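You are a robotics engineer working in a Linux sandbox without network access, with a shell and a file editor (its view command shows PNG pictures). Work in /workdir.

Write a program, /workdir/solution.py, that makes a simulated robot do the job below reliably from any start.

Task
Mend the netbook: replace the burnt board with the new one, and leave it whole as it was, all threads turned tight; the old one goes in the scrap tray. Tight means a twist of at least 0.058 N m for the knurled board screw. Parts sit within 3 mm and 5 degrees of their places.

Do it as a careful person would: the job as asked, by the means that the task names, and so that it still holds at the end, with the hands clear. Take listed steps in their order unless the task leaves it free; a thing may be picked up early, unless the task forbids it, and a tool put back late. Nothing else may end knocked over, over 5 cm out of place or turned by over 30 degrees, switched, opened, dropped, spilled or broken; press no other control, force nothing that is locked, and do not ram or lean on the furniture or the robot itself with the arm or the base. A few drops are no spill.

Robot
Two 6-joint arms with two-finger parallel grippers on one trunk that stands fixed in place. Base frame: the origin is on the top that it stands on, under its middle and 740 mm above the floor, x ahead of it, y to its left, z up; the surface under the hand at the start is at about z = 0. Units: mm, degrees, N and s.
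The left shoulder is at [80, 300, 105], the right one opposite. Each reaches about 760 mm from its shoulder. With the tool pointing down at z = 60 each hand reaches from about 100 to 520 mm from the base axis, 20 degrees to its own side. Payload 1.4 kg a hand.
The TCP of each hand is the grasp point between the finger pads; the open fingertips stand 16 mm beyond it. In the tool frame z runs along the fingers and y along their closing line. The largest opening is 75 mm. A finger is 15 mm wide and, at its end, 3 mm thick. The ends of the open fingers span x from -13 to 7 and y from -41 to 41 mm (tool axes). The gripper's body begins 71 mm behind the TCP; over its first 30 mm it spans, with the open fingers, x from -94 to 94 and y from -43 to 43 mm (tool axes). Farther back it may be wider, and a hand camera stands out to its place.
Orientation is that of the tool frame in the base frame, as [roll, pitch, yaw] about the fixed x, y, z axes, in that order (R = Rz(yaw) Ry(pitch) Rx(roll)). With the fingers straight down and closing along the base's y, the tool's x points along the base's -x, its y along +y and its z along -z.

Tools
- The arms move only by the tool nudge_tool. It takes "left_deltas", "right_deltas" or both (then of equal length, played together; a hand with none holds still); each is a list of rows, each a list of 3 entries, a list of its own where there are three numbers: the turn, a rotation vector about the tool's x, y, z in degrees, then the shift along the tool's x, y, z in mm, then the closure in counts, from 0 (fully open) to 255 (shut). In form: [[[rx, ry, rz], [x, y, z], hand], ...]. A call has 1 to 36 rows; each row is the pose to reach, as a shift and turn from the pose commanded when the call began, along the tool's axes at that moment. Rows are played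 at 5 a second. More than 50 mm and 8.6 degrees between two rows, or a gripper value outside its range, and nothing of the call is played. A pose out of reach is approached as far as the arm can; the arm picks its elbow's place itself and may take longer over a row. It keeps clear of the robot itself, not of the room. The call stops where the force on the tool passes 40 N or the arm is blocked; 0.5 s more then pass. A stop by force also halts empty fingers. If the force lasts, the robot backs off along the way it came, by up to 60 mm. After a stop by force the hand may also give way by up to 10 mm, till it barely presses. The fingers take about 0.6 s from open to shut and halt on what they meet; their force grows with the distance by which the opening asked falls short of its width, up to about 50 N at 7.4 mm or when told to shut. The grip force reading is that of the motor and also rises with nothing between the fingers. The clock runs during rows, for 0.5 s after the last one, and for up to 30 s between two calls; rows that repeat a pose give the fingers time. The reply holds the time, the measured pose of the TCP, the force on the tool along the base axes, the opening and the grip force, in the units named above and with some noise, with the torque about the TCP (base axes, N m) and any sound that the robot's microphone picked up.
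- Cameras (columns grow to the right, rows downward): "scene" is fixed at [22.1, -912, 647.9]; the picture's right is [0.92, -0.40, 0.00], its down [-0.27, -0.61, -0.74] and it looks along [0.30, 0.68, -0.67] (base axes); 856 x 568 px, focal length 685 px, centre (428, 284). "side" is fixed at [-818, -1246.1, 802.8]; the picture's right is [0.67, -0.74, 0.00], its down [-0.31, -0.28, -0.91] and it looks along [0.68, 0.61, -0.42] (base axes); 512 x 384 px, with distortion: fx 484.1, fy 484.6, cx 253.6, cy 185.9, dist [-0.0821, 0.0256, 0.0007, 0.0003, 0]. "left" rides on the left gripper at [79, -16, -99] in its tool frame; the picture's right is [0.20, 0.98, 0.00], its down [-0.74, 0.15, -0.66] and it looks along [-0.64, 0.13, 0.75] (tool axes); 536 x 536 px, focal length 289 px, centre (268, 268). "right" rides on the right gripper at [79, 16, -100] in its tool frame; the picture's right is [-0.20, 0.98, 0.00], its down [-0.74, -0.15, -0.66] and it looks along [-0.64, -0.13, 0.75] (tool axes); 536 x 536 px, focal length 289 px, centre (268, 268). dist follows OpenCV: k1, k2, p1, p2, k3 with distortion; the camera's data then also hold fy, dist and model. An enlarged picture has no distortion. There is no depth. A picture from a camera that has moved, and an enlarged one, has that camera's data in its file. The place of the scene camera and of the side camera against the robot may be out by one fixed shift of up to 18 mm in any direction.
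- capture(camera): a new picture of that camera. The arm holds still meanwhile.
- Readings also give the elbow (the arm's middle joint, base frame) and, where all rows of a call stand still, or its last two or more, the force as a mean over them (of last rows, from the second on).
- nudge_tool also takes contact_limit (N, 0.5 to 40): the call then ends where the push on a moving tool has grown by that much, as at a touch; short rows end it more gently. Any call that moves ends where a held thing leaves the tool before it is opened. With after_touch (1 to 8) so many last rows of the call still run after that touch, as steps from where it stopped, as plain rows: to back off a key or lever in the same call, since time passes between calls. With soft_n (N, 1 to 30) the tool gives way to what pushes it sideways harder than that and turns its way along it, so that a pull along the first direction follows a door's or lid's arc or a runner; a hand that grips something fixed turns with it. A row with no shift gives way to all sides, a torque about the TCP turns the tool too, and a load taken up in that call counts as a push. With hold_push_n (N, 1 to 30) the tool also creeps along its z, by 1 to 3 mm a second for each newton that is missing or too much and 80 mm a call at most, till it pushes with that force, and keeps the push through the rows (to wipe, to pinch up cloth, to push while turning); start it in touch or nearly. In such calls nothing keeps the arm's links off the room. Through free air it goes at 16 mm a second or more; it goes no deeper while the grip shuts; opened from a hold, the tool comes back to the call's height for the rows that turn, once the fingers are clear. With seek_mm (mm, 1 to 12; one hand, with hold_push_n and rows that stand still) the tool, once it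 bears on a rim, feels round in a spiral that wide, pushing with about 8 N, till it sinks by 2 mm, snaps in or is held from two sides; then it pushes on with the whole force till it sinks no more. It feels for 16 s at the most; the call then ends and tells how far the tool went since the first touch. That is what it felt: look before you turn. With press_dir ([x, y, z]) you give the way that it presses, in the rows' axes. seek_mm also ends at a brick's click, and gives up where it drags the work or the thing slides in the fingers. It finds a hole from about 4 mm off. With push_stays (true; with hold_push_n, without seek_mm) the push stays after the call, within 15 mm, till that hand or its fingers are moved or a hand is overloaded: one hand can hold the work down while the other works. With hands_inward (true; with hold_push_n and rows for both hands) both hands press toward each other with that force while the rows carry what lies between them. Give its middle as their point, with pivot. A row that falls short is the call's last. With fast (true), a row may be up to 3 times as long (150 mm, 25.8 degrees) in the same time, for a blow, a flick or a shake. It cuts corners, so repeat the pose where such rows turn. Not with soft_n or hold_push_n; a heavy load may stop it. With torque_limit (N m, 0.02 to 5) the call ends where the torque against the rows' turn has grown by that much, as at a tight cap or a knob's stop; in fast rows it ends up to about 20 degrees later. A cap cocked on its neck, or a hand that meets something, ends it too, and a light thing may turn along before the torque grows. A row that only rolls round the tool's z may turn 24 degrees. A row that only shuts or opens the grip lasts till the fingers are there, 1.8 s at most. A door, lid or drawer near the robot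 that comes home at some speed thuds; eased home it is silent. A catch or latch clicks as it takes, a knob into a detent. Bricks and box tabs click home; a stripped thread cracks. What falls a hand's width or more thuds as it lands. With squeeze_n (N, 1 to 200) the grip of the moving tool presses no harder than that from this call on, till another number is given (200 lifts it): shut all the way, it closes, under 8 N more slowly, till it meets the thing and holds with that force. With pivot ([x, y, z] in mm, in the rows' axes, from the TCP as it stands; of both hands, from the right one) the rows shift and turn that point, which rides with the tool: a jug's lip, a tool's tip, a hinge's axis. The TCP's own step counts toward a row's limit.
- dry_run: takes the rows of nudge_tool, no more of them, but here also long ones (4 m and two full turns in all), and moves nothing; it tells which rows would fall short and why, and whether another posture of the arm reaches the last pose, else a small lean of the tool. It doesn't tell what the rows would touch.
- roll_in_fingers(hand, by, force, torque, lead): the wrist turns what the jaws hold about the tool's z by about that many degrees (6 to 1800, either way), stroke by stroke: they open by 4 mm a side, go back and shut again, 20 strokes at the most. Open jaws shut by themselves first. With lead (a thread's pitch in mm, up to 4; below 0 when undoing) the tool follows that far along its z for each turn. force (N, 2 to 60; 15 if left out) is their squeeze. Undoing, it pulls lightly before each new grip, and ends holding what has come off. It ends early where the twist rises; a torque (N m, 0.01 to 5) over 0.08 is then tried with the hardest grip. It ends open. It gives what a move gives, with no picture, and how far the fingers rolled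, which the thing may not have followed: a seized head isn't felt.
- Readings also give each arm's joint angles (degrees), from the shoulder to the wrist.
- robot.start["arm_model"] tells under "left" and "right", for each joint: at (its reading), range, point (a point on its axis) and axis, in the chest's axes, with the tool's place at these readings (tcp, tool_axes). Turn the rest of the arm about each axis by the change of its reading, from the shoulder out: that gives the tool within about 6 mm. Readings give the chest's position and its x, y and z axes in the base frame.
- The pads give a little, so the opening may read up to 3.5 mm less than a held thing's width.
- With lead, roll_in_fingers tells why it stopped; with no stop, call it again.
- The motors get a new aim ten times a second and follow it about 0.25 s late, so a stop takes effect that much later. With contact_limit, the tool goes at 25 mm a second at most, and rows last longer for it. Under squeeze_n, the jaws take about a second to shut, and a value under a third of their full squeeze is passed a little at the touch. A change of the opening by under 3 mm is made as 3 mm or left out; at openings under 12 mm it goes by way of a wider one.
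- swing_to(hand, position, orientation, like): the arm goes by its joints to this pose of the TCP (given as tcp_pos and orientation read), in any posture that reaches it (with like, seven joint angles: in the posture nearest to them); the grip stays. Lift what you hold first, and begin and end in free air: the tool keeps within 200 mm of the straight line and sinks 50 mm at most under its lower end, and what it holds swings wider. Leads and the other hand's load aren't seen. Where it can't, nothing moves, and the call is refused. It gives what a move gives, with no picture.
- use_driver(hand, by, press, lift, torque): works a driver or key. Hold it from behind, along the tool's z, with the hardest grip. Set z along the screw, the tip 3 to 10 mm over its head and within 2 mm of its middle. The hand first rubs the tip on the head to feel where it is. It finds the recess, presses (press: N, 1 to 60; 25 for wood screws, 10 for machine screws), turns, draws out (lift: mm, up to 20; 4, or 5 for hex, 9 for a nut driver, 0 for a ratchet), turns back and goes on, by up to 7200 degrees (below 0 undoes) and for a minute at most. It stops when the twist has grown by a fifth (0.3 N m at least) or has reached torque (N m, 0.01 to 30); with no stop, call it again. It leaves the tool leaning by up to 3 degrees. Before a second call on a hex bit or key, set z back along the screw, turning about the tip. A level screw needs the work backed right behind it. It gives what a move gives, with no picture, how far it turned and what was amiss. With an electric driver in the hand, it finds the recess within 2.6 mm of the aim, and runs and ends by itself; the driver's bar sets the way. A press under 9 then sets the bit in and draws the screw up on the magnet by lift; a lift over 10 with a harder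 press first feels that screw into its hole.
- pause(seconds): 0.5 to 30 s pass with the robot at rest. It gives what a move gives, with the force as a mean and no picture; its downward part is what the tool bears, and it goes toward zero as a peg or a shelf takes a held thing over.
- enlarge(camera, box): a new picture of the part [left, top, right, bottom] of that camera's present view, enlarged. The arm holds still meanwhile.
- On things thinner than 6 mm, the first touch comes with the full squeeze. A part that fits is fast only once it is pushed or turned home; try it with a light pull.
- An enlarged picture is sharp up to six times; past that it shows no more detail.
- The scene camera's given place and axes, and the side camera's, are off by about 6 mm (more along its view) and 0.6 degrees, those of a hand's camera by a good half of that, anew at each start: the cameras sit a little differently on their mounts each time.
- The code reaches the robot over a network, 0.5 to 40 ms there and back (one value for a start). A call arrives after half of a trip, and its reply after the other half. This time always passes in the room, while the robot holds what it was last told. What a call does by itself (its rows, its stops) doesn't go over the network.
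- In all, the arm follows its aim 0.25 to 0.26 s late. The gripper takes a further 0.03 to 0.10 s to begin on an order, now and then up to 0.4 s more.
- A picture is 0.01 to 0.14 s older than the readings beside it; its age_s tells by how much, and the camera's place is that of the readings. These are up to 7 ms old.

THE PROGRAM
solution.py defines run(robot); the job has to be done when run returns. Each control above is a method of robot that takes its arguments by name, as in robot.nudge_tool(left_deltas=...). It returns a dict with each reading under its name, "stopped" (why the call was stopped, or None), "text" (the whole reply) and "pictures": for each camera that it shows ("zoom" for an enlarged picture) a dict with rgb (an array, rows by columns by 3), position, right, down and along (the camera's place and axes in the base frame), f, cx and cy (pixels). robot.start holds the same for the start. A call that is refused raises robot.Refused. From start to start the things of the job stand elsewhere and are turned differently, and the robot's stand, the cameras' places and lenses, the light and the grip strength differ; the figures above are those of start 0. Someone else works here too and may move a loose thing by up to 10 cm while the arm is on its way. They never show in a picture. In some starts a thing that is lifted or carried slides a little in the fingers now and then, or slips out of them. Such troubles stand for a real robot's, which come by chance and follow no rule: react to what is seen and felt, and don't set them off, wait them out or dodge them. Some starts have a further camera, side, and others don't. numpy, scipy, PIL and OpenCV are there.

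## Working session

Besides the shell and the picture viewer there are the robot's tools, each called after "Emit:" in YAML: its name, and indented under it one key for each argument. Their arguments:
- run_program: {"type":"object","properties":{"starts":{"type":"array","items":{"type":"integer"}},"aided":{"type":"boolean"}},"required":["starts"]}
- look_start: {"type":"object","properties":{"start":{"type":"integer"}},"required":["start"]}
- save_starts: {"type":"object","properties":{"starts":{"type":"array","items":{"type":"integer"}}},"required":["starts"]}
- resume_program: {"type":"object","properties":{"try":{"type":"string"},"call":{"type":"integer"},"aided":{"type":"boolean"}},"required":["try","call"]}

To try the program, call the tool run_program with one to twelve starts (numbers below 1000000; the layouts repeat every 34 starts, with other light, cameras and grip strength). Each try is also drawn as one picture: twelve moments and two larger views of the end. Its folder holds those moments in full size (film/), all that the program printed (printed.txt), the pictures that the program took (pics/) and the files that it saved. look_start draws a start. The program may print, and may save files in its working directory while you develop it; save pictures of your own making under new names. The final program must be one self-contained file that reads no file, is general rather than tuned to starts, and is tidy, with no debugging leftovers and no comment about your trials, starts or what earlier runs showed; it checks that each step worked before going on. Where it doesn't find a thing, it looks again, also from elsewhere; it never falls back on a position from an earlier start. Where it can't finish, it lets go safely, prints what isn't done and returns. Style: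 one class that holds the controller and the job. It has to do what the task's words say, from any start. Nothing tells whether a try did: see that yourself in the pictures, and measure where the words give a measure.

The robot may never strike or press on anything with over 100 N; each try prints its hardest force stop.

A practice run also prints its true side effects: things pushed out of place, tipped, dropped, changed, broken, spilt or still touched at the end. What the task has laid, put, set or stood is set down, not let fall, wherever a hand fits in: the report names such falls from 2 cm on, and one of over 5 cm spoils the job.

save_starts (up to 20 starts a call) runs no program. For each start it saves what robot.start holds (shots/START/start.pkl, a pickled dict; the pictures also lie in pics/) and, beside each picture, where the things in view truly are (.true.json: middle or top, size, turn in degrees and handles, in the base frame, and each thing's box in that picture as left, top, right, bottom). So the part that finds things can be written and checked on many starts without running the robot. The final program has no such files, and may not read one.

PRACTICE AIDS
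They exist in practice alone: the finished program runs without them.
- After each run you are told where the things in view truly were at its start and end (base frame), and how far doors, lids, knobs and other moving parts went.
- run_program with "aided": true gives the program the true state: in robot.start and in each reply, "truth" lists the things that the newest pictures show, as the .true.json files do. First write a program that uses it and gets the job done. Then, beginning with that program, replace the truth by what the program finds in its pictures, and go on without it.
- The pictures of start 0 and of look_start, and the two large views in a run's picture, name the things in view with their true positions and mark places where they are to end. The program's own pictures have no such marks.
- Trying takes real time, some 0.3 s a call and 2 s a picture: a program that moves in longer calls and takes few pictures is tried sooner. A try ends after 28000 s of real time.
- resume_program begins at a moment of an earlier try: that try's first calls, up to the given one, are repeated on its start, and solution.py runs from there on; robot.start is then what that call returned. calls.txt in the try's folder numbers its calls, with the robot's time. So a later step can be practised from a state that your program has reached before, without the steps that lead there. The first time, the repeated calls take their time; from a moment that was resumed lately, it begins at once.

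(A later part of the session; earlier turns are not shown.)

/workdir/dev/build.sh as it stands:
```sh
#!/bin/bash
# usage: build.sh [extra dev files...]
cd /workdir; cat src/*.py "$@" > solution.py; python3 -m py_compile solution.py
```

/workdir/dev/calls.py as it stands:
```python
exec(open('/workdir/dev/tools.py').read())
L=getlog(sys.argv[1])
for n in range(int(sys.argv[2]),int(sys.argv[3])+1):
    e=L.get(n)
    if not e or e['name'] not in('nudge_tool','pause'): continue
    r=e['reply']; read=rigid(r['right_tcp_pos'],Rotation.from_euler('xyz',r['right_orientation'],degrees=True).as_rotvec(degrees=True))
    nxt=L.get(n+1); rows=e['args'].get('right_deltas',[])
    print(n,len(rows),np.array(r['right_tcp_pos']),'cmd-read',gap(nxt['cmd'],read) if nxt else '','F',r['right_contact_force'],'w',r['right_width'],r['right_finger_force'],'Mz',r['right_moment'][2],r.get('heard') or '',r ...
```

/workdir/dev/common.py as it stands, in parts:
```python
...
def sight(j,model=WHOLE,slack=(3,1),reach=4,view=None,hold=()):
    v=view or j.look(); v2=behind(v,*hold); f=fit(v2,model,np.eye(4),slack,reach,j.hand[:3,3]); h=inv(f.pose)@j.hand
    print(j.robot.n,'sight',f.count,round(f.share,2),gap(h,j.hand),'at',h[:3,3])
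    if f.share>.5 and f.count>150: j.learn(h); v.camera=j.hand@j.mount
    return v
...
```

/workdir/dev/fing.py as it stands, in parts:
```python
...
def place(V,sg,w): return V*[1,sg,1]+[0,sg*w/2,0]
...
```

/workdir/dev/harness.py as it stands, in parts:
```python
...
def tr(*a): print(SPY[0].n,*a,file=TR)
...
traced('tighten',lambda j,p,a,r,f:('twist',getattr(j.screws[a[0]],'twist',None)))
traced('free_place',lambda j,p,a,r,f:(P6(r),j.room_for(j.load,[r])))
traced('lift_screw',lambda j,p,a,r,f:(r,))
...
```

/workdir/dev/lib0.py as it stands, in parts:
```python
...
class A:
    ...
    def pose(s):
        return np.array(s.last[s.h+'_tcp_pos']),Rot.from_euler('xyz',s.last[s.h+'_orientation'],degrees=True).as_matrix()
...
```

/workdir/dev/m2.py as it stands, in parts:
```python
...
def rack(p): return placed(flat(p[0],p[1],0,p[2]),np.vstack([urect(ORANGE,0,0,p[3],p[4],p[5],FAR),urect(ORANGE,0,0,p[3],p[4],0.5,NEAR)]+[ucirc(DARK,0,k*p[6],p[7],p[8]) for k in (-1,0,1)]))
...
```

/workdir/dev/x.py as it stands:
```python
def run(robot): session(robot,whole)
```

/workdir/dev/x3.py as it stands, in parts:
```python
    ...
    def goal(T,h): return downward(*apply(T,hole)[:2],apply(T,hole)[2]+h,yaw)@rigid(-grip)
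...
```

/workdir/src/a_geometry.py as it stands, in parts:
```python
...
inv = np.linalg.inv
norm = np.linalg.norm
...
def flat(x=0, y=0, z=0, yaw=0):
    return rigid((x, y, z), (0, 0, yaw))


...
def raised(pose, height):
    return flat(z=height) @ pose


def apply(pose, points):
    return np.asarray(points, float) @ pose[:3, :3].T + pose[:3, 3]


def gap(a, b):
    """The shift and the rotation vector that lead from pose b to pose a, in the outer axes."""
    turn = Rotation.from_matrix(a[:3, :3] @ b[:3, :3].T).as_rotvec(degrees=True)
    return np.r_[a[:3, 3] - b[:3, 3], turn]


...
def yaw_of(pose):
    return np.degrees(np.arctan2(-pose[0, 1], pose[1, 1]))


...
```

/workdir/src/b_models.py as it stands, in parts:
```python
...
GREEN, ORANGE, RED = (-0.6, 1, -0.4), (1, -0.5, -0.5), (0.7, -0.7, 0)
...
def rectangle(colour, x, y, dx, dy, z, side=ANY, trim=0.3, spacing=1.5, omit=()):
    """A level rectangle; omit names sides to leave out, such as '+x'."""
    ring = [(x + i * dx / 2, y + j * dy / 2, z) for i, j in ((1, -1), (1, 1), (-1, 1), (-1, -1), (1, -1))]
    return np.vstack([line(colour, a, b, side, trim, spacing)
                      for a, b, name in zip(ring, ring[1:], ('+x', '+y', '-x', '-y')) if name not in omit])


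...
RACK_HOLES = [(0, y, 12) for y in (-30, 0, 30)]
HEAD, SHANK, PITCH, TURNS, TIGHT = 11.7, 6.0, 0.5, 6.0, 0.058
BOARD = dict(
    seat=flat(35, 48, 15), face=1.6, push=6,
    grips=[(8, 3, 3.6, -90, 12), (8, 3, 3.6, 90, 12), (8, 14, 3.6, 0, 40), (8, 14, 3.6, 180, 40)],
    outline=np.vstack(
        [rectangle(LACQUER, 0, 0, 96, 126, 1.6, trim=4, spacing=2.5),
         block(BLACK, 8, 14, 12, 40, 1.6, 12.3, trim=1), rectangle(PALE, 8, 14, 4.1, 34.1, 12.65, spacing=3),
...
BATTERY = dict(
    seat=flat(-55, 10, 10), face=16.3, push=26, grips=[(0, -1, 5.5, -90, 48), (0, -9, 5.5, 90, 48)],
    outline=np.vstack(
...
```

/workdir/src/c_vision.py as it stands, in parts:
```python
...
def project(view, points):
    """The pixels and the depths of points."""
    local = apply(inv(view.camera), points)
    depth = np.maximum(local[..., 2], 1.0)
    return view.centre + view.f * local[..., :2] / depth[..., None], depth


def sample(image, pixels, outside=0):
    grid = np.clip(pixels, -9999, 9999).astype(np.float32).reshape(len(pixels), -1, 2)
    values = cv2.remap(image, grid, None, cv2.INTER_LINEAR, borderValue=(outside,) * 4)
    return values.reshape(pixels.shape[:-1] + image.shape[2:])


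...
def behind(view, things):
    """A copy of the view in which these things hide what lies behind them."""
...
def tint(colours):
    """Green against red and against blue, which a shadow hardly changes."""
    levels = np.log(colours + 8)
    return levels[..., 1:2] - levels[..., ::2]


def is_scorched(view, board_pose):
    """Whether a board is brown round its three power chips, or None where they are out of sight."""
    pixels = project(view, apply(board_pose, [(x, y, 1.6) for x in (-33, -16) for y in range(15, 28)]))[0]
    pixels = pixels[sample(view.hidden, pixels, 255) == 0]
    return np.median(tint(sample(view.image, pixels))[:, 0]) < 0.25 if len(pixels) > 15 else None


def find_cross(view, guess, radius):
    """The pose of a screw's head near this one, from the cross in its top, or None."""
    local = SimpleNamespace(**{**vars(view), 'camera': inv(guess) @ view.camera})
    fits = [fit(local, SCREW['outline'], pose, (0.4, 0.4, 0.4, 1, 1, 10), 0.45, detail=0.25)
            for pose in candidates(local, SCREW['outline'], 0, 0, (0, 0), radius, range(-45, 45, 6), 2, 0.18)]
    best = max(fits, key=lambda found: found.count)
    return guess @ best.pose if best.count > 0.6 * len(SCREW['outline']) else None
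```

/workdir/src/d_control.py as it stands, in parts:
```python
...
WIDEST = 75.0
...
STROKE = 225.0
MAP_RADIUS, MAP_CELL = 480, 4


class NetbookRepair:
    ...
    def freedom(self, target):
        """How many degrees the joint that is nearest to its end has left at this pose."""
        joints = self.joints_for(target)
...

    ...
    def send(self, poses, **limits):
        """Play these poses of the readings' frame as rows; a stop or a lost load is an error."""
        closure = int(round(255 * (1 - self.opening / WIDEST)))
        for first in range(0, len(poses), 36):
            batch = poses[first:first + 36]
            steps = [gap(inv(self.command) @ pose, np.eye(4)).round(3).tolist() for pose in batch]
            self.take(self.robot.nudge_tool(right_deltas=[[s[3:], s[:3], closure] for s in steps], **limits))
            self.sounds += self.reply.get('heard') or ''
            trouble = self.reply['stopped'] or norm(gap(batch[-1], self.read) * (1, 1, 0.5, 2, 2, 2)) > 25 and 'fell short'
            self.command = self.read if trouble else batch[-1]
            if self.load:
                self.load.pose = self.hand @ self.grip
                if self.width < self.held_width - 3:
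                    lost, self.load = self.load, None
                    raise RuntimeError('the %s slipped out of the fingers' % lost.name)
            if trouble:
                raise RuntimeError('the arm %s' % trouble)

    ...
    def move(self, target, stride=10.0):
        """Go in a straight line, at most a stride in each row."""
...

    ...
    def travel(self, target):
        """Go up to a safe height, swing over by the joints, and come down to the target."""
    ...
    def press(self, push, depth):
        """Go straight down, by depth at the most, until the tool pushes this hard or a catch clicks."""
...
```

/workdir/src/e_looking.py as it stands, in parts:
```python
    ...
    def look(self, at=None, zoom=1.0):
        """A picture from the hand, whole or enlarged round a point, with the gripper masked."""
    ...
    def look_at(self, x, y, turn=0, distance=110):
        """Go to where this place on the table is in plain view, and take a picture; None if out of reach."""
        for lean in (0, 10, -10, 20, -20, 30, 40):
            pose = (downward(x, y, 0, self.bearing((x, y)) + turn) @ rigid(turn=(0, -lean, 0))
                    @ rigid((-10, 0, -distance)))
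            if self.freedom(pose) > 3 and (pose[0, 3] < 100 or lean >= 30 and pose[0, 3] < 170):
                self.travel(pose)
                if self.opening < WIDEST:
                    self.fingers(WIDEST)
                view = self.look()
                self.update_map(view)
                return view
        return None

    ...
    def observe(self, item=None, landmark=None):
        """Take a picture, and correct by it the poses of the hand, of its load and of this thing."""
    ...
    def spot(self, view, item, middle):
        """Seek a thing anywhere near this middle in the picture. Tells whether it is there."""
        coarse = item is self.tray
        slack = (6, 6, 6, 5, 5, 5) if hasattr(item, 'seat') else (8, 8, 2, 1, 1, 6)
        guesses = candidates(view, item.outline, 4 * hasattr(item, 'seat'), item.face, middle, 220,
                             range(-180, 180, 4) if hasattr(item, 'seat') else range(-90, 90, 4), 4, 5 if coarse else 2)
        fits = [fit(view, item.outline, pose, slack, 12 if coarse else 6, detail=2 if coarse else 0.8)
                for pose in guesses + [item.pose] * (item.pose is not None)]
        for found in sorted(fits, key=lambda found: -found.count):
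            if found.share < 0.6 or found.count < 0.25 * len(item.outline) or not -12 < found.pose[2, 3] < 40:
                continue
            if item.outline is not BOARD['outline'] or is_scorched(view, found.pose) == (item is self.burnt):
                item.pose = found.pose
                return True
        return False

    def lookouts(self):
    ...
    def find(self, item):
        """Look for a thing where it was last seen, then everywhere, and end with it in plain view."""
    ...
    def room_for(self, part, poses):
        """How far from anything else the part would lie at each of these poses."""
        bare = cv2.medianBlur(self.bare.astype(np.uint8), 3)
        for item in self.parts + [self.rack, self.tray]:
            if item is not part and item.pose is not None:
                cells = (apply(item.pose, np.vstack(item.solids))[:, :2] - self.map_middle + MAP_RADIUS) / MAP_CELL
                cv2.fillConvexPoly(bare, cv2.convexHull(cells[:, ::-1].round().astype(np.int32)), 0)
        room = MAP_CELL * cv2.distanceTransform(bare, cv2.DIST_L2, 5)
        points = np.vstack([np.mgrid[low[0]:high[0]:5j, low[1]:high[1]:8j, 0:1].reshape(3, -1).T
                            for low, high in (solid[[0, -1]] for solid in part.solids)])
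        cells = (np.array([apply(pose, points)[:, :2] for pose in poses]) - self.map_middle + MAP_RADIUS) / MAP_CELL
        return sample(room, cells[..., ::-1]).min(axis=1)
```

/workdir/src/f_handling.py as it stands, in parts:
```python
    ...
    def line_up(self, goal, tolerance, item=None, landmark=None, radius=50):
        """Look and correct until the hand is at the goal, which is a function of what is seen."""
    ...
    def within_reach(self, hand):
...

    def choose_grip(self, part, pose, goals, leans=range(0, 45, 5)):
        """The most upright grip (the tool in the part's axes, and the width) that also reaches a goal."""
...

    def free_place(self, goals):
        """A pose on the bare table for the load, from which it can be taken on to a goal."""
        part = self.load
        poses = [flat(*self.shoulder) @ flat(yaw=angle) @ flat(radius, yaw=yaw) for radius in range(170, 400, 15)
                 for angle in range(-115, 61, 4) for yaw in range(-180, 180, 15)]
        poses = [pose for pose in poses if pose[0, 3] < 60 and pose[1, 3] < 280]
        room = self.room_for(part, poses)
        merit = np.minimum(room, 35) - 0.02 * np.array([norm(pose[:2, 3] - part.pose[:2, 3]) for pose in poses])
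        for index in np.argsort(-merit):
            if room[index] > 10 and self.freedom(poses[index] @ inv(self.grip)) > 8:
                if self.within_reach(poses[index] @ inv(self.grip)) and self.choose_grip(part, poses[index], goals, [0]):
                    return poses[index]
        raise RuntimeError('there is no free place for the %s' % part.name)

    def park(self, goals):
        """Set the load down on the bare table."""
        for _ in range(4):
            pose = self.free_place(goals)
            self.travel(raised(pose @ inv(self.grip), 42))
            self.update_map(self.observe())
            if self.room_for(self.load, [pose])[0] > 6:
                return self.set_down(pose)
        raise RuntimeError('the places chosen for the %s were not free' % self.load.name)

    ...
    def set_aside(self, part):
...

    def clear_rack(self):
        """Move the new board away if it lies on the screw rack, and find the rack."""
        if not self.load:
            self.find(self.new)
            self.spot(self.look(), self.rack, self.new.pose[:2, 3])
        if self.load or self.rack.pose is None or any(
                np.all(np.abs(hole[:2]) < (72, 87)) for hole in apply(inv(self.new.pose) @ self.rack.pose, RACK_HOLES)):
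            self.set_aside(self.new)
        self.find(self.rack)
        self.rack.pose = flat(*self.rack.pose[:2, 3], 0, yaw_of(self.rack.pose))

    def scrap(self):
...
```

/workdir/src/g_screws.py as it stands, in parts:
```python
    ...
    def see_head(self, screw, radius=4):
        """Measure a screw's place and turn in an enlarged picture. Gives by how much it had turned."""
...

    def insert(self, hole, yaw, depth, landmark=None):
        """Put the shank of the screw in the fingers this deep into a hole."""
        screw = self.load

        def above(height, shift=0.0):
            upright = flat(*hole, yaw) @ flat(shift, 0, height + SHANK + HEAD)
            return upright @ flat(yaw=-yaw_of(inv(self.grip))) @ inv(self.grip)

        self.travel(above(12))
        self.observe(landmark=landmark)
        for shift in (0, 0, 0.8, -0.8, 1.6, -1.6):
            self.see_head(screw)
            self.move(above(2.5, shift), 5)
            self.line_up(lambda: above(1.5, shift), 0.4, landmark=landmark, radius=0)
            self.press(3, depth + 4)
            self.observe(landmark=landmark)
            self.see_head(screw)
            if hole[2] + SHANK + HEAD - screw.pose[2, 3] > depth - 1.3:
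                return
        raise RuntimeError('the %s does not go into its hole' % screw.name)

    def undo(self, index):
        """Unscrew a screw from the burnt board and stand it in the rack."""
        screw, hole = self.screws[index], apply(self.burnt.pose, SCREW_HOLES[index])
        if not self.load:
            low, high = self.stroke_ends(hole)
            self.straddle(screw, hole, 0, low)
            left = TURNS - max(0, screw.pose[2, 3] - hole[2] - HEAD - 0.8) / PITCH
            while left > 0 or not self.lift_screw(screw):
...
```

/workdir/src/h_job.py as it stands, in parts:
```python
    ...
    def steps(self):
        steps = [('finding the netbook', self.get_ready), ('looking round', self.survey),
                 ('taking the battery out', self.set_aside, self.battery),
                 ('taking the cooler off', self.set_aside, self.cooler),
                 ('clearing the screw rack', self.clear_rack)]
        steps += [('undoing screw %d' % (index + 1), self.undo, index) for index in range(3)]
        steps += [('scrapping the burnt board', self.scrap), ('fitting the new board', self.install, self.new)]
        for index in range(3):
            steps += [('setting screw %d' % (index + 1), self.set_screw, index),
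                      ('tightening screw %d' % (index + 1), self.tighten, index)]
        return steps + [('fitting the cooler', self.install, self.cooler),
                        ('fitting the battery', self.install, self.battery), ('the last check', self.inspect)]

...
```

View /workdir/view/m1.jpg

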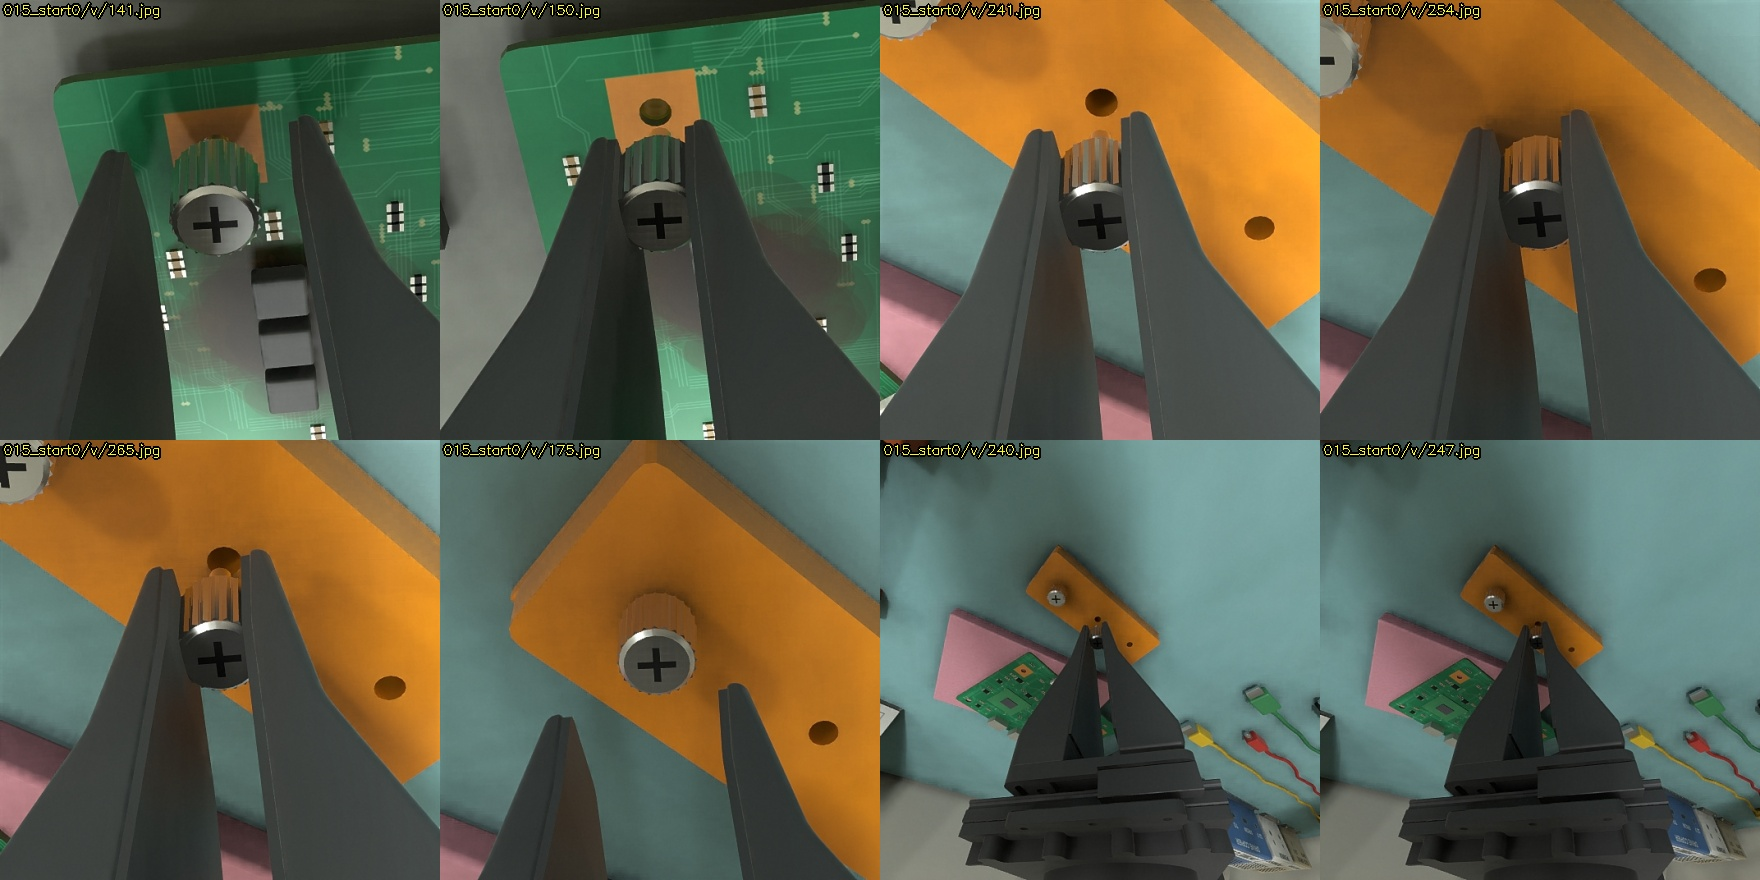

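```bash
cd /workdir; cat > dev/ed.py <<'E'
import re
def sub(f,a,b):
    p='/workdir/src/'+[x for x in __import__('os').listdir('/workdir/src') if x.startswith(f)][0] if len(f)==1 else f
    s=open(p).read(); assert s.count(a)==1,(f,a,s.count(a)); open(p,'w').write(s.replace(a,b))
def method(f,name,text):
    """replace a whole def (method or function)"""
    p='/workdir/src/'+[x for x in __import__('os').listdir('/workdir/src') if x.startswith(f)][0]
    L=open(p).read().split('\n'); i=[k for k,l in enumerate(L) if re.match(r'(    )?def %s\('%name,l)]; assert len(i)==1,name
    i=i[0]; ind=len(L[i])-len(L[i].lstrip()); k=i+1
    while k<len(L) and (not L[k].strip() or len(L[k])-len(L[k].lstrip())>ind): k+=1
    while not L[k-1].strip(): k-=1
    L[i:k]=text.strip('\n').split('\n') if text else []; open(p,'w').write('\n'.join(L))
E
cat > /tmp/e.py <<'E'
exec(open('/workdir/dev/ed.py').read())
sub('b',"grips=[(0, -1, 5.5, -90, 48), (0, -9, 5.5, 90, 48)]","grips=[(0, -1, 8, -90, 48), (0, -9, 8, 90, 48)]")
method('c','is_scorched','''
def tint_at(view, points):
    """The typical tint at these points; not a number where they are out of sight."""
    pixels = project(view, points)[0]
    pixels = pixels[sample(view.hidden, pixels, 255) == 0]
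    return np.median(tint(sample(view.image, pixels)), axis=0) if len(pixels) > 15 else np.full(2, np.nan)
''')
sub('c',"(0.4, 0.4, 0.4, 1, 1, 10)","(0.4, 0.4, 0.4, 0.01, 0.01, 10)")
sub('d',"""            trouble = self.reply['stopped'] or norm(gap(batch[-1], self.read) * (1, 1, 0.5, 2, 2, 2)) > 25 and 'fell short'
""","""            trouble = self.reply['stopped'] or next((key for key in self.reply if 'out of reach' in key), None)
""")
sub('d',"raise RuntimeError('the arm %s' % trouble)","raise RuntimeError(trouble)")
sub('e',"if self.opening < WIDEST:","if self.opening < WIDEST and not self.load:")
sub('e',"""        view = self.look()
        if self.load:
            self.load.pose = self.hand @ self.grip
            if hasattr""","""        view = self.look(apply(landmark.pose, (0, 0, landmark.face)), 2.3) if landmark else self.look()
        view = behind(view, [screw for screw in self.screws if screw.pose is not None])
        if self.load:
            if hasattr""")
sub('e',"""            if found.share < 0.6 or found.count < 0.25 * len(item.outline) or not -12 < found.pose[2, 3] < 40:
                continue
            if item.outline is not BOARD['outline'] or is_scorched(view, found.pose) == (item is self.burnt):
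                item.pose = found.pose
                return True
        return False
""","""            if (found.share > 0.6 and found.count > 0.25 * len(item.outline) and -12 < found.pose[2, 3] < 40
                    and self.looks_like(view, item, found.pose)):
                item.pose = found.pose
                return True
        return False

    def looks_like(self, view, item, pose):
        \"\"\"The tray is red, and round its three power chips the burnt board is brown, the new one green.\"\"\"
        if item is self.tray:
            against_red, against_blue = tint_at(view, apply(pose, rectangle(RED, 0, 0, 124, 150, 14)[:, :3]))
            return against_red < -0.5 and against_blue < 0.4
        if item is self.new or item is self.burnt:
            green = tint_at(view, apply(pose, [(x, y, 1.6) for x in (-33, -16) for y in range(15, 28)]))[0]
            return green > 0.25 if item is self.new else green < 0.25
        return True
""")
sub('e',"else range(-90, 90, 4), 4, 5 if coarse else 2)","else range(-90, 90, 4),\n                             *((10, 5) if coarse else (4, 2)))")
sub('e','''        """How far from anything else the part would lie at each of these poses."""''','''        """How far from anything else the points of the part would lie at each of these poses."""''')
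sub('e',"return sample(room, cells[..., ::-1]).min(axis=1)","return sample(room, cells[..., ::-1])")
method('f','free_place','''
    def free_place(self, goals):
        """A pose on the bare table for the load that wastes little room, and from where it reaches a goal."""
        part = self.load
        places = [flat(*self.shoulder, 0, angle) @ flat(radius) for radius in range(175, 400, 14)
                  for angle in range(-120, 71, 3)]
        turns = [flat(yaw=yaw) for yaw in range(-180, 180, 15)]
        poses = [place @ turn for place in places if place[0, 3] < 60 and place[1, 3] < 280 for turn in turns]
        room = self.room_for(part, poses)
        for index in np.argsort(0.1 * room.mean(axis=1) - np.minimum(room.min(axis=1), 22)):
            hand = poses[index] @ inv(self.grip)
            if (room[index].min() > 10 and self.freedom(hand) > 8 and self.within_reach(hand)
                    and self.choose_grip(part, poses[index], goals, [0])):
                return poses[index]
        raise RuntimeError('there is no free place for the %s' % part.name)
''')
sub('f',"if self.room_for(self.load, [pose])[0] > 6:","if self.room_for(self.load, [pose]).min() > 6:")
method('f','clear_rack','''
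    def clear_rack(self):
        """Move the new board if it lies on the screw rack or hard to reach, and find the rack."""
        if not self.load:
            self.find(self.new)
        if (self.load or self.rack.pose is None or not self.choose_grip(self.new, self.new.pose, [self.new.seat])
                or np.all(np.abs(apply(inv(self.new.pose) @ self.rack.pose, RACK_HOLES)) < (75, 90, 50), axis=1).any()):
            self.set_aside(self.new)
        self.find(self.rack)
        self.rack.pose = flat(*self.rack.pose[:2, 3], 0, yaw_of(self.rack.pose))
''')
method('g','insert','''
    def insert(self, hole, yaw, depth, landmark=None):
        """Put the shank of the screw in the fingers this deep into a hole.

        Where it meets the rim instead, the touch tells how far along the line of sight the hole truly is.
        """
        screw, aim, touches = self.load, hole, []

        def above(height, shift=(0, 0)):
            upright = flat(*aim, yaw) @ flat(*shift, height + SHANK + HEAD)
            return upright @ flat(yaw=-yaw_of(inv(self.grip))) @ inv(self.grip)

        self.travel(above(12))
        self.observe(landmark=landmark)
        self.see_head(screw)
        for shift in SEARCH:
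            self.move(above(3, shift), 5)
            self.line_up(lambda: above(2.8, shift), 0.4, landmark=landmark, radius=0)
            self.press(3, depth + 6)
            camera = self.observe(landmark=landmark).camera[:3, 3]
            self.see_head(screw)
            touches.append(screw.pose[2, 3] - HEAD - SHANK - hole[2])
            if touches[-1] < max(0, *touches) - 0.65 * depth:
                return
            aim = hole + (camera - hole) * max(touches) / (camera - hole)[2]
            self.move(raised(self.hand, 5), 5)
        raise RuntimeError('the %s does not go into its hole' % screw.name)
''')
sub('d',"MAP_RADIUS, MAP_CELL = 480, 4\n","MAP_RADIUS, MAP_CELL = 480, 4\nSEARCH = [(0, 0), (0, 0), (0, 0), (0.9, 0), (-0.9, 0), (0, 0.9), (0, -0.9), (1.8, 0), (-1.8, 0)]\n")
sub('h',"""                 ('taking the battery out', self.set_aside, self.battery),
                 ('taking the cooler off', self.set_aside, self.cooler),
                 ('clearing the screw rack', self.clear_rack)]""","""                 ('clearing the screw rack', self.clear_rack),
                 ('taking the battery out', self.set_aside, self.battery),
                 ('taking the cooler off', self.set_aside, self.cooler)]""")
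sub('/workdir/dev/harness.py',"j.room_for(j.load,[r])","j.room_for(j.load,[r]).min()")
E
python3 /tmp/e.py; dev/build.sh dev/harness.py dev/x.py
```

```text
(no output)
```

Emit:
run_program:
  starts: [0,1]
  aided: true

```text
start 0: the program ran to its end; ended at 1233 s after 1199 calls; force stops 0; side effects: nb cooler is still touched; picture: runs/017_start0/film.png
truly, at the start (base frame, mm): new board middle [408.0, 28.0, 16.0], turned -103.0 degrees; knurled board screw middle [403.0, -167.0, 19.0], turned -90.0 degrees; knurled board screw middle [336.0, -167.0, 19.0], turned -90.0 degrees; knurled board screw middle [336.0, -272.0, 19.0], turned -90.0 degrees; netbook cooler middle [382.0, -303.0, 20.0], turned -90.0 degrees; netbook battery middle [289.0, -257.0, 18.0], turned -90.0 degrees; burnt board middle [366.0, -219.0, 21.0], turned -90.0 degrees; scrap top [354.0, -526.0, 4.0], turned -112.0 degrees; red power plug middle [292.0, 223.0, 6.0], turned 180.0 degrees; netbook leaflet middle [595.0, -293.0, 133.0], turned -94.0 degrees; yellow network plug middle [327.0, 167.0, 7.0], turned 180.0 degrees; wiring chart middle [603.0, 375.0, 133.0], turned -90.0 degrees; black power plug middle [222.0, 218.0, 6.0], turned 180.0 degrees; green data plug middle [257.0, 163.0, 5.0], turned 180.0 degrees; scrap tray middle [354.0, -526.0, 13.0], turned -112.0 degrees; blue data plug middle [187.0, 173.0, 5.0], turned 180.0 degrees
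truly, at the end (base frame, mm): new board middle [366.0, -219.0, 21.0], turned -90.0 degrees; knurled board screw middle [336.0, -272.0, 19.0], turned -84.0 degrees; netbook cooler middle [382.0, -303.0, 20.0], turned -90.0 degrees; netbook battery middle [192.0, -12.0, 8.0], turned 81.0 degrees; burnt board middle [355.0, -526.0, 10.0], turned -111.0 degrees; scrap top [355.0, -526.0, 4.0], turned -112.0 degrees; red power plug middle [292.0, 223.0, 6.0], turned 180.0 degrees; yellow network plug middle [327.0, 167.0, 7.0], turned 180.0 degrees; scrap tray middle [355.0, -526.0, 13.0], turned -112.0 degrees; wiring chart middle [603.0, 375.0, 133.0], turned -90.0 degrees; netbook leaflet middle [595.0, -293.0, 133.0], turned -94.0 degrees; black power plug middle [222.0, 218.0, 6.0], turned 180.0 degrees; green data plug middle [257.0, 163.0, 5.0], turned 180.0 degrees; blue data plug middle [187.0, 173.0, 5.0], turned 180.0 degrees; foam pad middle [395.0, -2.0, 5.0], turned -79.0 degrees
Trouble in fitting the new board: the new board does not sit in its place.
Trouble in fitting the new board: the new board slipped out of the fingers.
Trouble in fitting the new board: the new board did not go home.
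Trouble in fitting the new board: the new board does not sit in its place.
Trouble in setting screw 2: the hand does not come to rest at its aim.
Trouble in tightening screw 2: stopped in row 14 (right hand): the held thing left the tool; the commanded pose is now the measured one.
Trouble in tightening screw 3: stopped in row 13 (right hand): the held thing left the tool; the commanded pose is now the measured one.
Trouble in tightening screw 3: stopped in row 13 (right hand): the held thing left the tool; the commanded pose is now the measured one.
Trouble in fitting the cooler: the cooler slipped out of the fingers.
Trouble in fitting the cooler: the cooler did not go home.
Trouble in fitting the cooler: the cooler did not go home.
Trouble in fitting the cooler: the cooler did not go home.
Trouble in fitting the cooler: the cooler did not go home.
GAVE UP at fitting the cooler
real time 1179 cpu 33

start 1: the program ran to its end; ended at 755 s after 658 calls; force stops 0; side effects: nb board is still touched; picture: runs/017_start1/film.png
truly, at the start (base frame, mm): new board middle [288.0, 55.0, 17.0], turned 157.0 degrees; knurled board screw middle [353.0, -167.0, 19.0], turned -90.0 degrees; knurled board screw middle [286.0, -167.0, 19.0], turned -90.0 degrees; knurled board screw middle [286.0, -272.0, 19.0], turned -90.0 degrees; netbook cooler middle [332.0, -303.0, 20.0], turned -90.0 degrees; netbook battery middle [239.0, -257.0, 18.0], turned -90.0 degrees; burnt board middle [316.0, -219.0, 21.0], turned -90.0 degrees; scrap top [238.0, -520.0, 4.0], turned -76.0 degrees; netbook leaflet middle [532.0, -240.0, 133.0], turned -89.0 degrees; wiring chart middle [553.0, 375.0, 133.0], turned -90.0 degrees; red power plug middle [242.0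, 223.0, 6.0], turned 180.0 degrees; yellow network plug middle [277.0, 167.0, 7.0], turned 180.0 degrees; green data plug middle [207.0, 163.0, 5.0], turned 180.0 degrees; black power plug middle [172.0, 218.0, 6.0], turned 180.0 degrees; scrap tray middle [238.0, -520.0, 13.0], turned -76.0 degrees; foam pad middle [338.0, -21.0, 5.0], turned -116.0 degrees
truly, at the end (base frame, mm): new board middle [316.0, -219.0, 21.0], turned -90.0 degrees; knurled board screw middle [242.0, -6.0, 15.0], turned 134.0 degrees; knurled board screw middle [286.0, -167.0, 19.0], turned 4.0 degrees; knurled board screw middle [242.0, 24.0, 15.0], turned 161.0 degrees; netbook cooler middle [72.0, -561.0, 8.0], turned -105.0 degrees; netbook battery middle [139.0, -59.0, 8.0], turned 84.0 degrees; burnt board middle [238.0, -518.0, 10.0], turned -75.0 degrees; scrap top [238.0, -520.0, 4.0], turned -76.0 degrees; foam pad middle [338.0, -21.0, 5.0], turned -116.0 degrees; wiring chart middle [553.0, 375.0, 133.0], turned -90.0 degrees; red power plug middle [242.0, 223.0, 6.0], turned 180.0 degrees; yellow network plug middle [277.0, 167.0, 7.0], turned 180.0 degrees; netbook leaflet middle [532.0, -240.0, 133.0], turned -89.0 degrees; green data plug middle [207.0, 163.0, 5.0], turned 180.0 degrees; black power plug middle [172.0, 218.0, 6.0], turned 180.0 degrees; blue data plug middle [137.0, 173.0, 5.0], turned 180.0 degrees
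Trouble in tightening screw 1: stopped in row 14 (right hand): the held thing left the tool; the commanded pose is now the measured one.
Trouble in tightening screw 1: stopped in row 13 (right hand): the held thing left the tool; the commanded pose is now the measured one.
Trouble in tightening screw 1: stopped in row 15 (right hand): the held thing left the tool; the commanded pose is now the measured one.
Trouble in tightening screw 1: stopped in row 13 (right hand): the held thing left the tool; the commanded pose is now the measured one.
Trouble in tightening screw 1: stopped in row 13 (right hand): the held thing left the tool; the commanded pose is now the measured one.
GAVE UP at tightening screw 1
real time 689 cpu 20
```

```bash
cd /workdir; cat > dev/tr.sh <<'E'
#!/bin/bash
# tr.sh run from to [grep -v pattern]
awk -v a=$2 -v b=$3 '$1>=a && $1<=b' /workdir/runs/$1/trace.txt | grep -v "${4:-xxxxx}" | sed -e 's/  */ /g; s/\[ /[/g; s/take_bearings/tb/' | cut -c1-150
E
chmod +x dev/tr.sh; grep checkpoint runs/017_start0/trace.txt | cut -d' ' -f1,5- | tr '\n' ';'; echo; grep checkpoint runs/017_start1/trace.txt | cut -d' ' -f1,5- | tr '\n' ';'; echo; grep -h "press (3, 12\|press (3, 9" runs/017_start?/trace.txt
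```

```text
14 finding the netbook t 20.7;28 looking round t 40.1;46 clearing the screw rack t 74.0;71 taking the battery out t 100.9;88 taking the cooler off t 123.8;201 undoing screw 1 t 238.8;309 undoing screw 2 t 348.5;420 undoing screw 3 t 462.5;448 scrapping the burnt board t 491.5;594 fitting the new board t 607.6;645 setting screw 1 t 637.9;718 tightening screw 1 t 752.8;780 setting screw 2 t 788.4;875 tightening screw 2 t 927.2;952 setting screw 3 t 970.4;1065 tightening screw 3 t 1124.3;1199 t 1232.7;
14 finding the netbook t 20.6;28 looking round t 40.1;58 clearing the screw rack t 91.3;82 taking the battery out t 117.9;103 taking the cooler off t 140.3;222 undoing screw 1 t 263.2;314 undoing screw 2 t 374.4;425 undoing screw 3 t 493.5;453 scrapping the burnt board t 523.4;487 fitting the new board t 556.5;544 setting screw 1 t 596.4;658 t 754.9;
182    press (3, 12.0) calls 4 [-1.15 -0.24 -3.73] F [3.3, 4.4, 8.8] over 3.7 
194    press (3, 12.0) calls 7 [-0.51  0.05 -8.73] F [2.5, 2.2, 4.5] over 2.4 
302    press (3, 12.0) calls 7 [-0.5  -0.53 -7.05] F [2.8, 5.8, 8.0] over 2.3 
413    press (3, 12.0) calls 8 [ 0.13 -0.19 -9.26] F [4.1, 6.6, 6.4] over 2.2 
640    press (3, 9.0) calls 6 [ 0.17  0.45 -7.48] F [1.4, -0.1, 4.0] over 1.8 
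775    press (3, 9.0) calls 7 [ 0.14 -0.02 -6.49] F [5.7, 2.8, 5.4] over 2.4 
911    press (3, 9.0) calls 4 [-0.62  0.08 -2.77] F [0.5, -0.2, 4.7] over 2.9 
922    press (3, 9.0) calls 4 [ 1.07  0.11 -2.85] F [3.7, 0.8, 6.4] over 2.9 
930    press (3, 9.0) calls 3 [-1.91  0.44 -3.31] F [4.4, 0.9, 7.1] over 2.5 
947    press (3, 9.0) calls 6 [-1.25 -0.72 -5.7 ] F [4.3, 0.5, 7.3] over 3.7 
197    press (3, 12.0) calls 4 [-0.31  0.1  -3.33] F [-0.5, -1.0, 5.5] over 2.7 
215    press (3, 12.0) calls 7 [-0.11  0.7  -7.05] F [-0.8, -1.5, 5.5] over 2.5 
307    press (3, 12.0) calls 7 [ 0.33 -1.7  -8.45] F [0.0, 0.8, 7.8] over 3.4 
418    press (3, 12.0) calls 8 [ -0.31  -0.64 -10.13] F [0.6, -0.4, 5.0] over 1.9 
524    press (3, 9.0) calls 5 [-1.22  0.41 -4.81] F [-1.3, -1.1, 7.7] over 2.2 
539    press (3, 9.0) calls 6 [-0.6  -0.21 -6.18] F [3.0, 1.9, 7.5] over 1.3 
```

```bash
cd /workdir; dev/tr.sh 017_start0 460 545 | grep -v "^[0-9]* tb" | head -70
```

```text
460 refit new board 295/0.86 [0.35 -0.35 -1.17 -0.12 0.43 -0.05] at [76.78 296.82 25.91 1.44 -12.76]
461 travel [42.94 50.23 60.19 10.14 89.97] miss [0.04 0.84 0.81] lag [-0.09 0.06 -0.35 0.17 -0.28 -0.65] F [2.9, 2.2, -0.6]
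462 refit new board 290/0.85 [-0.02 -0.02 0.01 0.02 -0. 0.03] at [34.85 47.11 39.24 0.33 -0.51]
464 refit new board 278/0.81 [0.02 -0.12 0.13 -0.13 0.01 0.04] at [35.38 48.52 24.32 0.46 0.05]
466 refit new board 267/0.78 [0. 0.07 -0.05 0.02 -0.01 -0.01] at [34.86 47.22 22.04 0.34 0.05]
466 line_up calls 3 [0.21 0.11 1.36 0.22 -0.24 -0.03]
473 press (4, 12) calls 7 [-0.68 0.27 -7.38] F [3.4, 0.8, 8.2] over 1.8 
474 refit new board 285/0.83 [-0.07 -0.04 0.08 -0.16 0.26 -0.03] at [34.02 48.16 14.35 0.32 -0.06]
475 press (2, 6) calls 1 [-0. -0.29 -0.2 ] F [0.3, 1.2, 11.2] over 3.1 
476 refit new board 288/0.84 [-0. 0.01 -0.01 0.02 -0.01 -0.01] at [34.49 47.31 15.12 0.19 -0.18]
480 refit new board 331/0.82 [-0.23 -1.04 0.13 0.1 0.08 -0.23] at [34.43 46.09 16.17 0.27 -0.43]
481 travel [44.06 48.75 110. 0. 15.44] miss [-0.03 -1.56 -0.19] lag [-0.37 0.43 -0.54 0.45 0.02 -0.04] F [1.3, 0.9, 1.2]
483 spot new board True 382/0.85 106/0.24 98/0.23 105/0.23 381/0.85 [35.49 48.33 15.21 0.4 -0.73]
484 travel [43.43 50.44 65.46 0.4 -90.73] miss [0.78 -1.28 1.12] lag [-0.37 0.03 -0.4 0.22 -0. 0.22] F [-2.7, -0.2, -1.1]
485 refit new board 341/0.78 [-0.39 -0.53 -0.07 -0.17 0.07 0.08] at [35.1 47.8 15.14 0.24 -0.65]
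487 refit new board 298/0.80 [-0.26 0.1 1.31 0.45 0.27 -0.02] at [34.84 47.9 16.45 0.58 -0.68]
487 line_up calls 1 [-0.1 -0.64 -0.67 -0.17 0.32 -0.29]
489 refit new board 274/0.72 [0.03 -0.11 -0.71 -0.48 0.35 -0.11] at [34.88 47.79 15.73 0.43 -0.79]
491 refit new board 280/0.74 [0.12 -0.08 -0.15 0.09 0.09 -0.07] at [34.99 47.71 15.58 0.54 -0.86]
491 line_up calls 3 [0.06 -0.61 0.45 -0.1 -0.13 0.14]
492 hold new board 11.5 30.4
494 refit new board 277/0.76 [-0.01 0.51 0.17 -0.1 -0.02 -0.01] at [34.04 49.06 27.6 0.69 -0.66]
495 !! None stopped in row 4 (right hand): the held thing left the tool; the commanded pose is now the measured one
495 ?? ['stopped in row 4 (right hand): the held thing left the tool; the commanded pose is now the measured one']
495 travel FAILED the new board slipped out of the fingers []
496 travel [44.56 51.66 110. 0. 15.93] miss [-2.26 -0.24 -0.92] lag [-0.1 -0.08 0.25 0.07 -0.09 -0.4 ] F [-1.2, -0.6, 0.7]
498 spot new board True 384/0.86 99/0.22 102/0.23 114/0.25 111/0.26 [35.21 48.72 15.07 0.5 0.37]
499 travel [43.1 50.94 65.32 0.5 -89.63] miss [0.15 0.39 0.22] lag [-0.2 -0.13 0.05 -0.15 -0.24 0.35] F [4.3, 0.9, 0.4]
500 refit new board 342/0.78 [-0.09 -1.48 0.22 -0.25 0.01 -0.14] at [35.12 47.24 15.28 0.32 0.24]
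502 refit new board 293/0.75 [0.26 0.15 0.14 0. 0.97 -0.03] at [35.38 47.39 15.43 0.71 0.21]
502 line_up calls 1 [-0.94 0.93 -0.2 0.03 0.26 0.01]
504 refit new board 286/0.75 [-0.29 -0.07 0.08 -0.18 -0.15 0.01] at [35.09 47.32 15.5 0.55 0.22]
506 refit new board 276/0.72 [-0.14 -0.23 0.28 0.05 -0.17 -0.13] at [34.95 47.09 15.78 0.38 0.08]
508 refit new board 290/0.77 [0.01 -0.04 0.17 -0.06 -0.14 0.17] at [34.96 47.05 15.95 0.24 0.26]
510 refit new board 278/0.73 [-0.09 0.16 -0.13 0.05 0.11 -0.12] at [34.87 47.21 15.82 0.34 0.14]
510 line_up calls 7 [0.54 -0.31 0.09 0. -0.07 0.08]
511 hold new board 11.5 30.4
513 refit new board 279/0.75 [-0.35 -0.04 -6.38 -1.78 0.15 -0.29] at [35.71 47.05 23.25 1.95 -0.14]
514 travel [42.98 50.02 64.71 1.77 -89.97] miss [-1.96 1.86 0.23] lag [-0.09 -0.33 0.34 -0.13 -0.64 -0.08] F [4.7, 1.4, -1.3]
515 refit new board 295/0.80 [-0.03 -0.06 -0.07 -0.12 0.01 0.01] at [36.9 45.84 39.73 0.7 -0.06]
517 refit new board 277/0.75 [-0.12 -0.09 -0.21 0.12 0.15 -0.13] at [35.93 47.01 25.3 0.36 -0.22]
519 refit new board 282/0.76 [0.11 0.1 0.22 -0.1 -0.1 0.1 ] at [34.21 48.13 21.77 0.17 -0.07]
521 refit new board 276/0.75 [0. -0. 0.01 0.02 -0. -0. ] at [35.22 47.89 23.89 0.08 0.19]
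521 line_up calls 5 [-0.46 0.05 -0.66 0.02 -0.07 -0.18]
525 press (4, 12) calls 4 [-0.75 0.37 -3.64] F [4.0, -1.0, 6.8] over 2.3 
526 refit new board 281/0.76 [-0.05 0.02 -0.03 0.16 0.09 -0.03] at [34.6 48.29 20.02 0.29 0.26]
527 travel [42.99 50.09 64.8 1.7 -89.94] miss [0.14 -0.89 -0.03] lag [-0.27 -0.12 0.04 -0.12 -0.05 -0.14] F [3.6, 0.3, -1.7]
528 refit new board 277/0.75 [-0.08 -0.08 -0.18 0. 0.06 -0.08] at [34.69 48.85 39.88 0.3 -0.02]
530 refit new board 285/0.77 [0.12 0.08 0.26 -0.1 -0.08 0.12] at [35.34 47.78 26.31 0.25 0.14]
532 refit new board 285/0.77 [-0. 0.03 -0.01 0.08 -0.03 -0.01] at [34.22 46.92 21.83 0.22 0.03]
534 refit new board 280/0.76 [0.02 0.01 0.03 -0.01 -0. 0.02] at [35.79 47.81 25.64 0.11 -0.16]
536 refit new board 286/0.77 [-0.04 -0.03 -0.08 0.02 0.02 -0.03] at [34.44 47.68 22.42 0.2 -0.06]
536 line_up calls 7 [0.51 0.55 0.53 0.11 -0.17 0.16]
545 press (4, 12) calls 9 [1. 0.03 -9.2 ] F [-1.2, -0.6, 10.2] over 3.3 
```

```bash
cd /workdir; dev/tr.sh 017_start0 462 480 | grep " tb"; python3 dev/calls.py 017_start0 492 495;  python3 dev/calls.py 017_start0 511 514; dev/tr.sh 017_start0 1065 1125 | grep -v "^[0-9]* tb" | head -50
```

```text
462 tb 67/0.63 [-0.64 -0.29 0.36 -0.83 0.38 0.45] at [42.26 49.1 59.74 9.01 89.88]
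464 tb 61/0.60 [0.16 0.77 0.07 -0.05 -0.05 0.21] at [43.53 51.77 44.4 9.77 90.16]
466 tb 64/0.62 [-0.14 0.58 -0.35 0.01 0. -0.02] at [42.73 50.15 41.75 10. 89.95]
474 tb 81/0.68 [0.43 -0.63 1. 0.15 -0.13 -0.01] at [42.48 49.79 35.37 10.45 89.88]
476 tb 79/0.65 [0.01 -0.21 0.37 0.07 -0.05 0. ] at [42.48 49.29 35.54 10.53 89.78]
480 tb 117/0.70 [-0.04 -2.39 -0.43 0.03 -0.02 -0.56] at [41.8 48.08 64.91 10.56 89.54]
492 1 [ 375.3 -213.9   37.3] cmd-read [ 1.79 -1.96  0.65 -0.04  0.19 -0.26] F [3.2, 0.5, 1.5] w 11.5 30.4 Mz 0.11  
493 5 [ 374.3 -213.    49.1] cmd-read [ 2.15 -1.66  2.83  0.03 -0.15 -0.26] F [1.0, -0.2, -3.6] w 11.5 30.0 Mz 0.03  
495 4 [ 375.1 -213.6   64.2] cmd-read [0. 0. 0. 0. 0. 0.] F [1.5, 1.2, 0.8] w 0.0 38.4 Mz -0.02  stopped in row 4 (right hand): the held thing left the tool; the commanded pose is now the measured one
511 1 [ 374.9 -213.4   38. ] cmd-read [-0.07 -0.63 -0.15  0.11 -0.24 -0.13] F [0.9, 0.5, -0.5] w 11.5 30.4 Mz -0.01  
512 5 [ 376.  -213.5   51.8] cmd-read [-0.38 -0.56  0.7   0.17 -0.06 -0.08] F [0.2, 0.5, -3.6] w 11.2 29.5 Mz 0.01  
514 3 [ 376.9 -217.    69.1] cmd-read [-1.16  1.23  0.78  0.65 -0.06  0.03] F [4.7, 1.4, -1.3] w 11.2 28.6 Mz -0.09  
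1065 roll [4.47 -2.74 32.37 0.23 119.02] 18.9 0.1 F [4.5, 2.4, 1.6] Mz -0.05 t 1124.3
1065 tighten twist 0.17125
1065 ## checkpoint after tightening screw 3 t 1124.3
1065 ==== fitting the cooler
1067 travel [-330.14 -262.44 110. 0. -108.02] miss [0.23 -0.44 0.48] lag [-0.08 0.38 -0.2 -0.07 -0.03 0.08] F [1.8, 3.3, -1.0]
1069 spot cooler True 314/0.92 159/0.47 196/0.58 190/0.74 314/0.92 [-327.52 -249.35 8.27 1.97 162.08]
1070 travel [-328.69 -248.4 58.39 1.97 162.08] miss [-0.62 -0.87 0.65] lag [-0.01 0.38 -0.25 -0.11 0.17 0.32] F [2.6, 0.6, -0.5]
1071 refit cooler 309/0.91 [-0.39 -1.02 0.08 0.32 0.42 -0.29] at [-327.92 -250.36 8.35 2.12 161.81]
1073 refit cooler 299/0.89 [0.41 0.04 -0.2 0.06 0.06 0.22] at [-327.51 -250.33 8.15 2.14 162.03]
1075 refit cooler 298/0.89 [0.53 0.28 0.08 -0.01 0.03 0.14] at [-326.98 -250.05 8.23 2.17 162.17]
1075 line_up calls 3 [0.68 0.94 0.32 -0.18 -0.1 0.5 ]
1077 refit cooler 291/0.87 [0.25 -0.1 0.03 0.03 -0.08 0.05] at [-326.73 -250.15 8.26 2.08 162.21]
1077 line_up calls 1 [0.54 0.2 0.35 -0.24 -0.13 0.25]
1078 hold cooler 51.4 32.0
1079 !! None stopped in row 5 (right hand): the held thing left the tool; the commanded pose is now the measured one
1079 ?? ['stopped in row 5 (right hand): the held thing left the tool; the commanded pose is now the measured one']
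1080 travel [-330.74 -260.89 110. 0. -108.27] miss [1.04 1.22 0.51] lag [-0.02 0.17 0.01 0.1 -0.16 -0.3 ] F [1.1, 2.8, -1.1]
1082 spot cooler True 315/0.93 135/0.40 197/0.58 191/0.76 147/0.43 [-326.87 -248.8 8.51 1.91 162.49]
1083 travel [-328.07 -247.87 58.63 1.91 162.49] miss [-0.01 -0.84 0.81] lag [0.07 0.21 -0.17 -0.09 0.07 0.32] F [-0.6, -2.9, 1.2]
1084 refit cooler 308/0.91 [-0.67 -0.66 -0.26 0.35 0.47 -0.49] at [-327.54 -249.46 8.25 2.08 162.02]
1086 refit cooler 301/0.90 [1.08 -0.21 -0.18 -0.02 0.1 0.35] at [-326.47 -249.67 8.07 2.18 162.38]
1086 line_up calls 1 [1.45 -0.19 0.56 0.13 0.3 0.04]
1088 refit cooler 294/0.88 [-0.01 0.12 -0.12 0.05 -0.05 -0.08] at [-326.48 -249.55 7.95 2.12 162.3 ]
1088 line_up calls 1 [-0.18 0. 0.15 -0.11 0. -0.26]
1089 hold cooler 51.4 32.9
1091 refit cooler 249/0.85 [-0.52 -0.13 0.69 -0.18 0.08 -0.17] at [-327.35 -249.75 20.35 2.43 162.03]
1092 travel [46.55 -62.02 53.94 0.2 0.34] miss [-1.27 0.34 -0.01] lag [0.06 -0.09 0.38 -0.31 0.03 -0.33] F [0.2, 0.7, 1.7]
1093 refit cooler 256/0.88 [0.14 -0.02 -0.12 0.15 -0.24 0.09] at [46.42 -62.36 36.89 0.3 -0.28]
1095 refit cooler 260/0.89 [0. 0. -0.01 0.03 0.03 0.02] at [44.67 -61.85 20.28 0.31 -0.44]
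1097 refit cooler 260/0.89 [0.01 -0. -0.01 0. -0.03 -0. ] at [45.04 -62. 18.86 0.17 0.02]
1099 refit cooler 259/0.89 [0. -0. -0.01 -0. 0.02 -0.01] at [45.75 -62.28 19.45 0.2 -0.19]
1101 refit cooler 261/0.89 [0.01 0. -0.01 0. -0.03 0.01] at [45.56 -62.6 18.45 0.36 0.41]
1101 line_up calls 7 [-0.05 0.54 1.83 0.03 0.26 -0.44]
1108 press (4, 12) calls 7 [-0.07 0.57 -6.29] F [4.4, -0.8, 8.6] over 2.7 
1109 refit cooler 261/0.89 [0.02 -0. -0.02 0.01 -0. 0.01] at [45.08 -61.99 11.86 0.26 0.64]
1113 !! snap None
1120 press (22, 6) calls 11 [-3.24 -0.49 -7.14] F [2.3, -0.7, 29.7] over 11.9 snap
1121 refit cooler 263/0.90 [-0.14 -0. 0.22 0.08 0.8 -0.02] at [41.75 -62.59 5.84 0.95 0.62]
1122 !! pop None
1122 travel [46.34 -61.91 53.9 0.73 0.23] miss [-0.45 1.06 0.7 ] lag [0.14 0.05 0.04 -0.05 0.03 0.19] F [2.2, 0.4, 0.4]
1123 refit cooler 255/0.87 [0.01 0.01 0.06 -0.1 -0.51 -0.03] at [45.48 -63.06 36.36 0.6 0.1 ]
1125 refit cooler 261/0.89 [0.04 -0. -0.04 0.05 0.01 0.06] at [45.29 -62.67 20.97 0.26 0.02]
```

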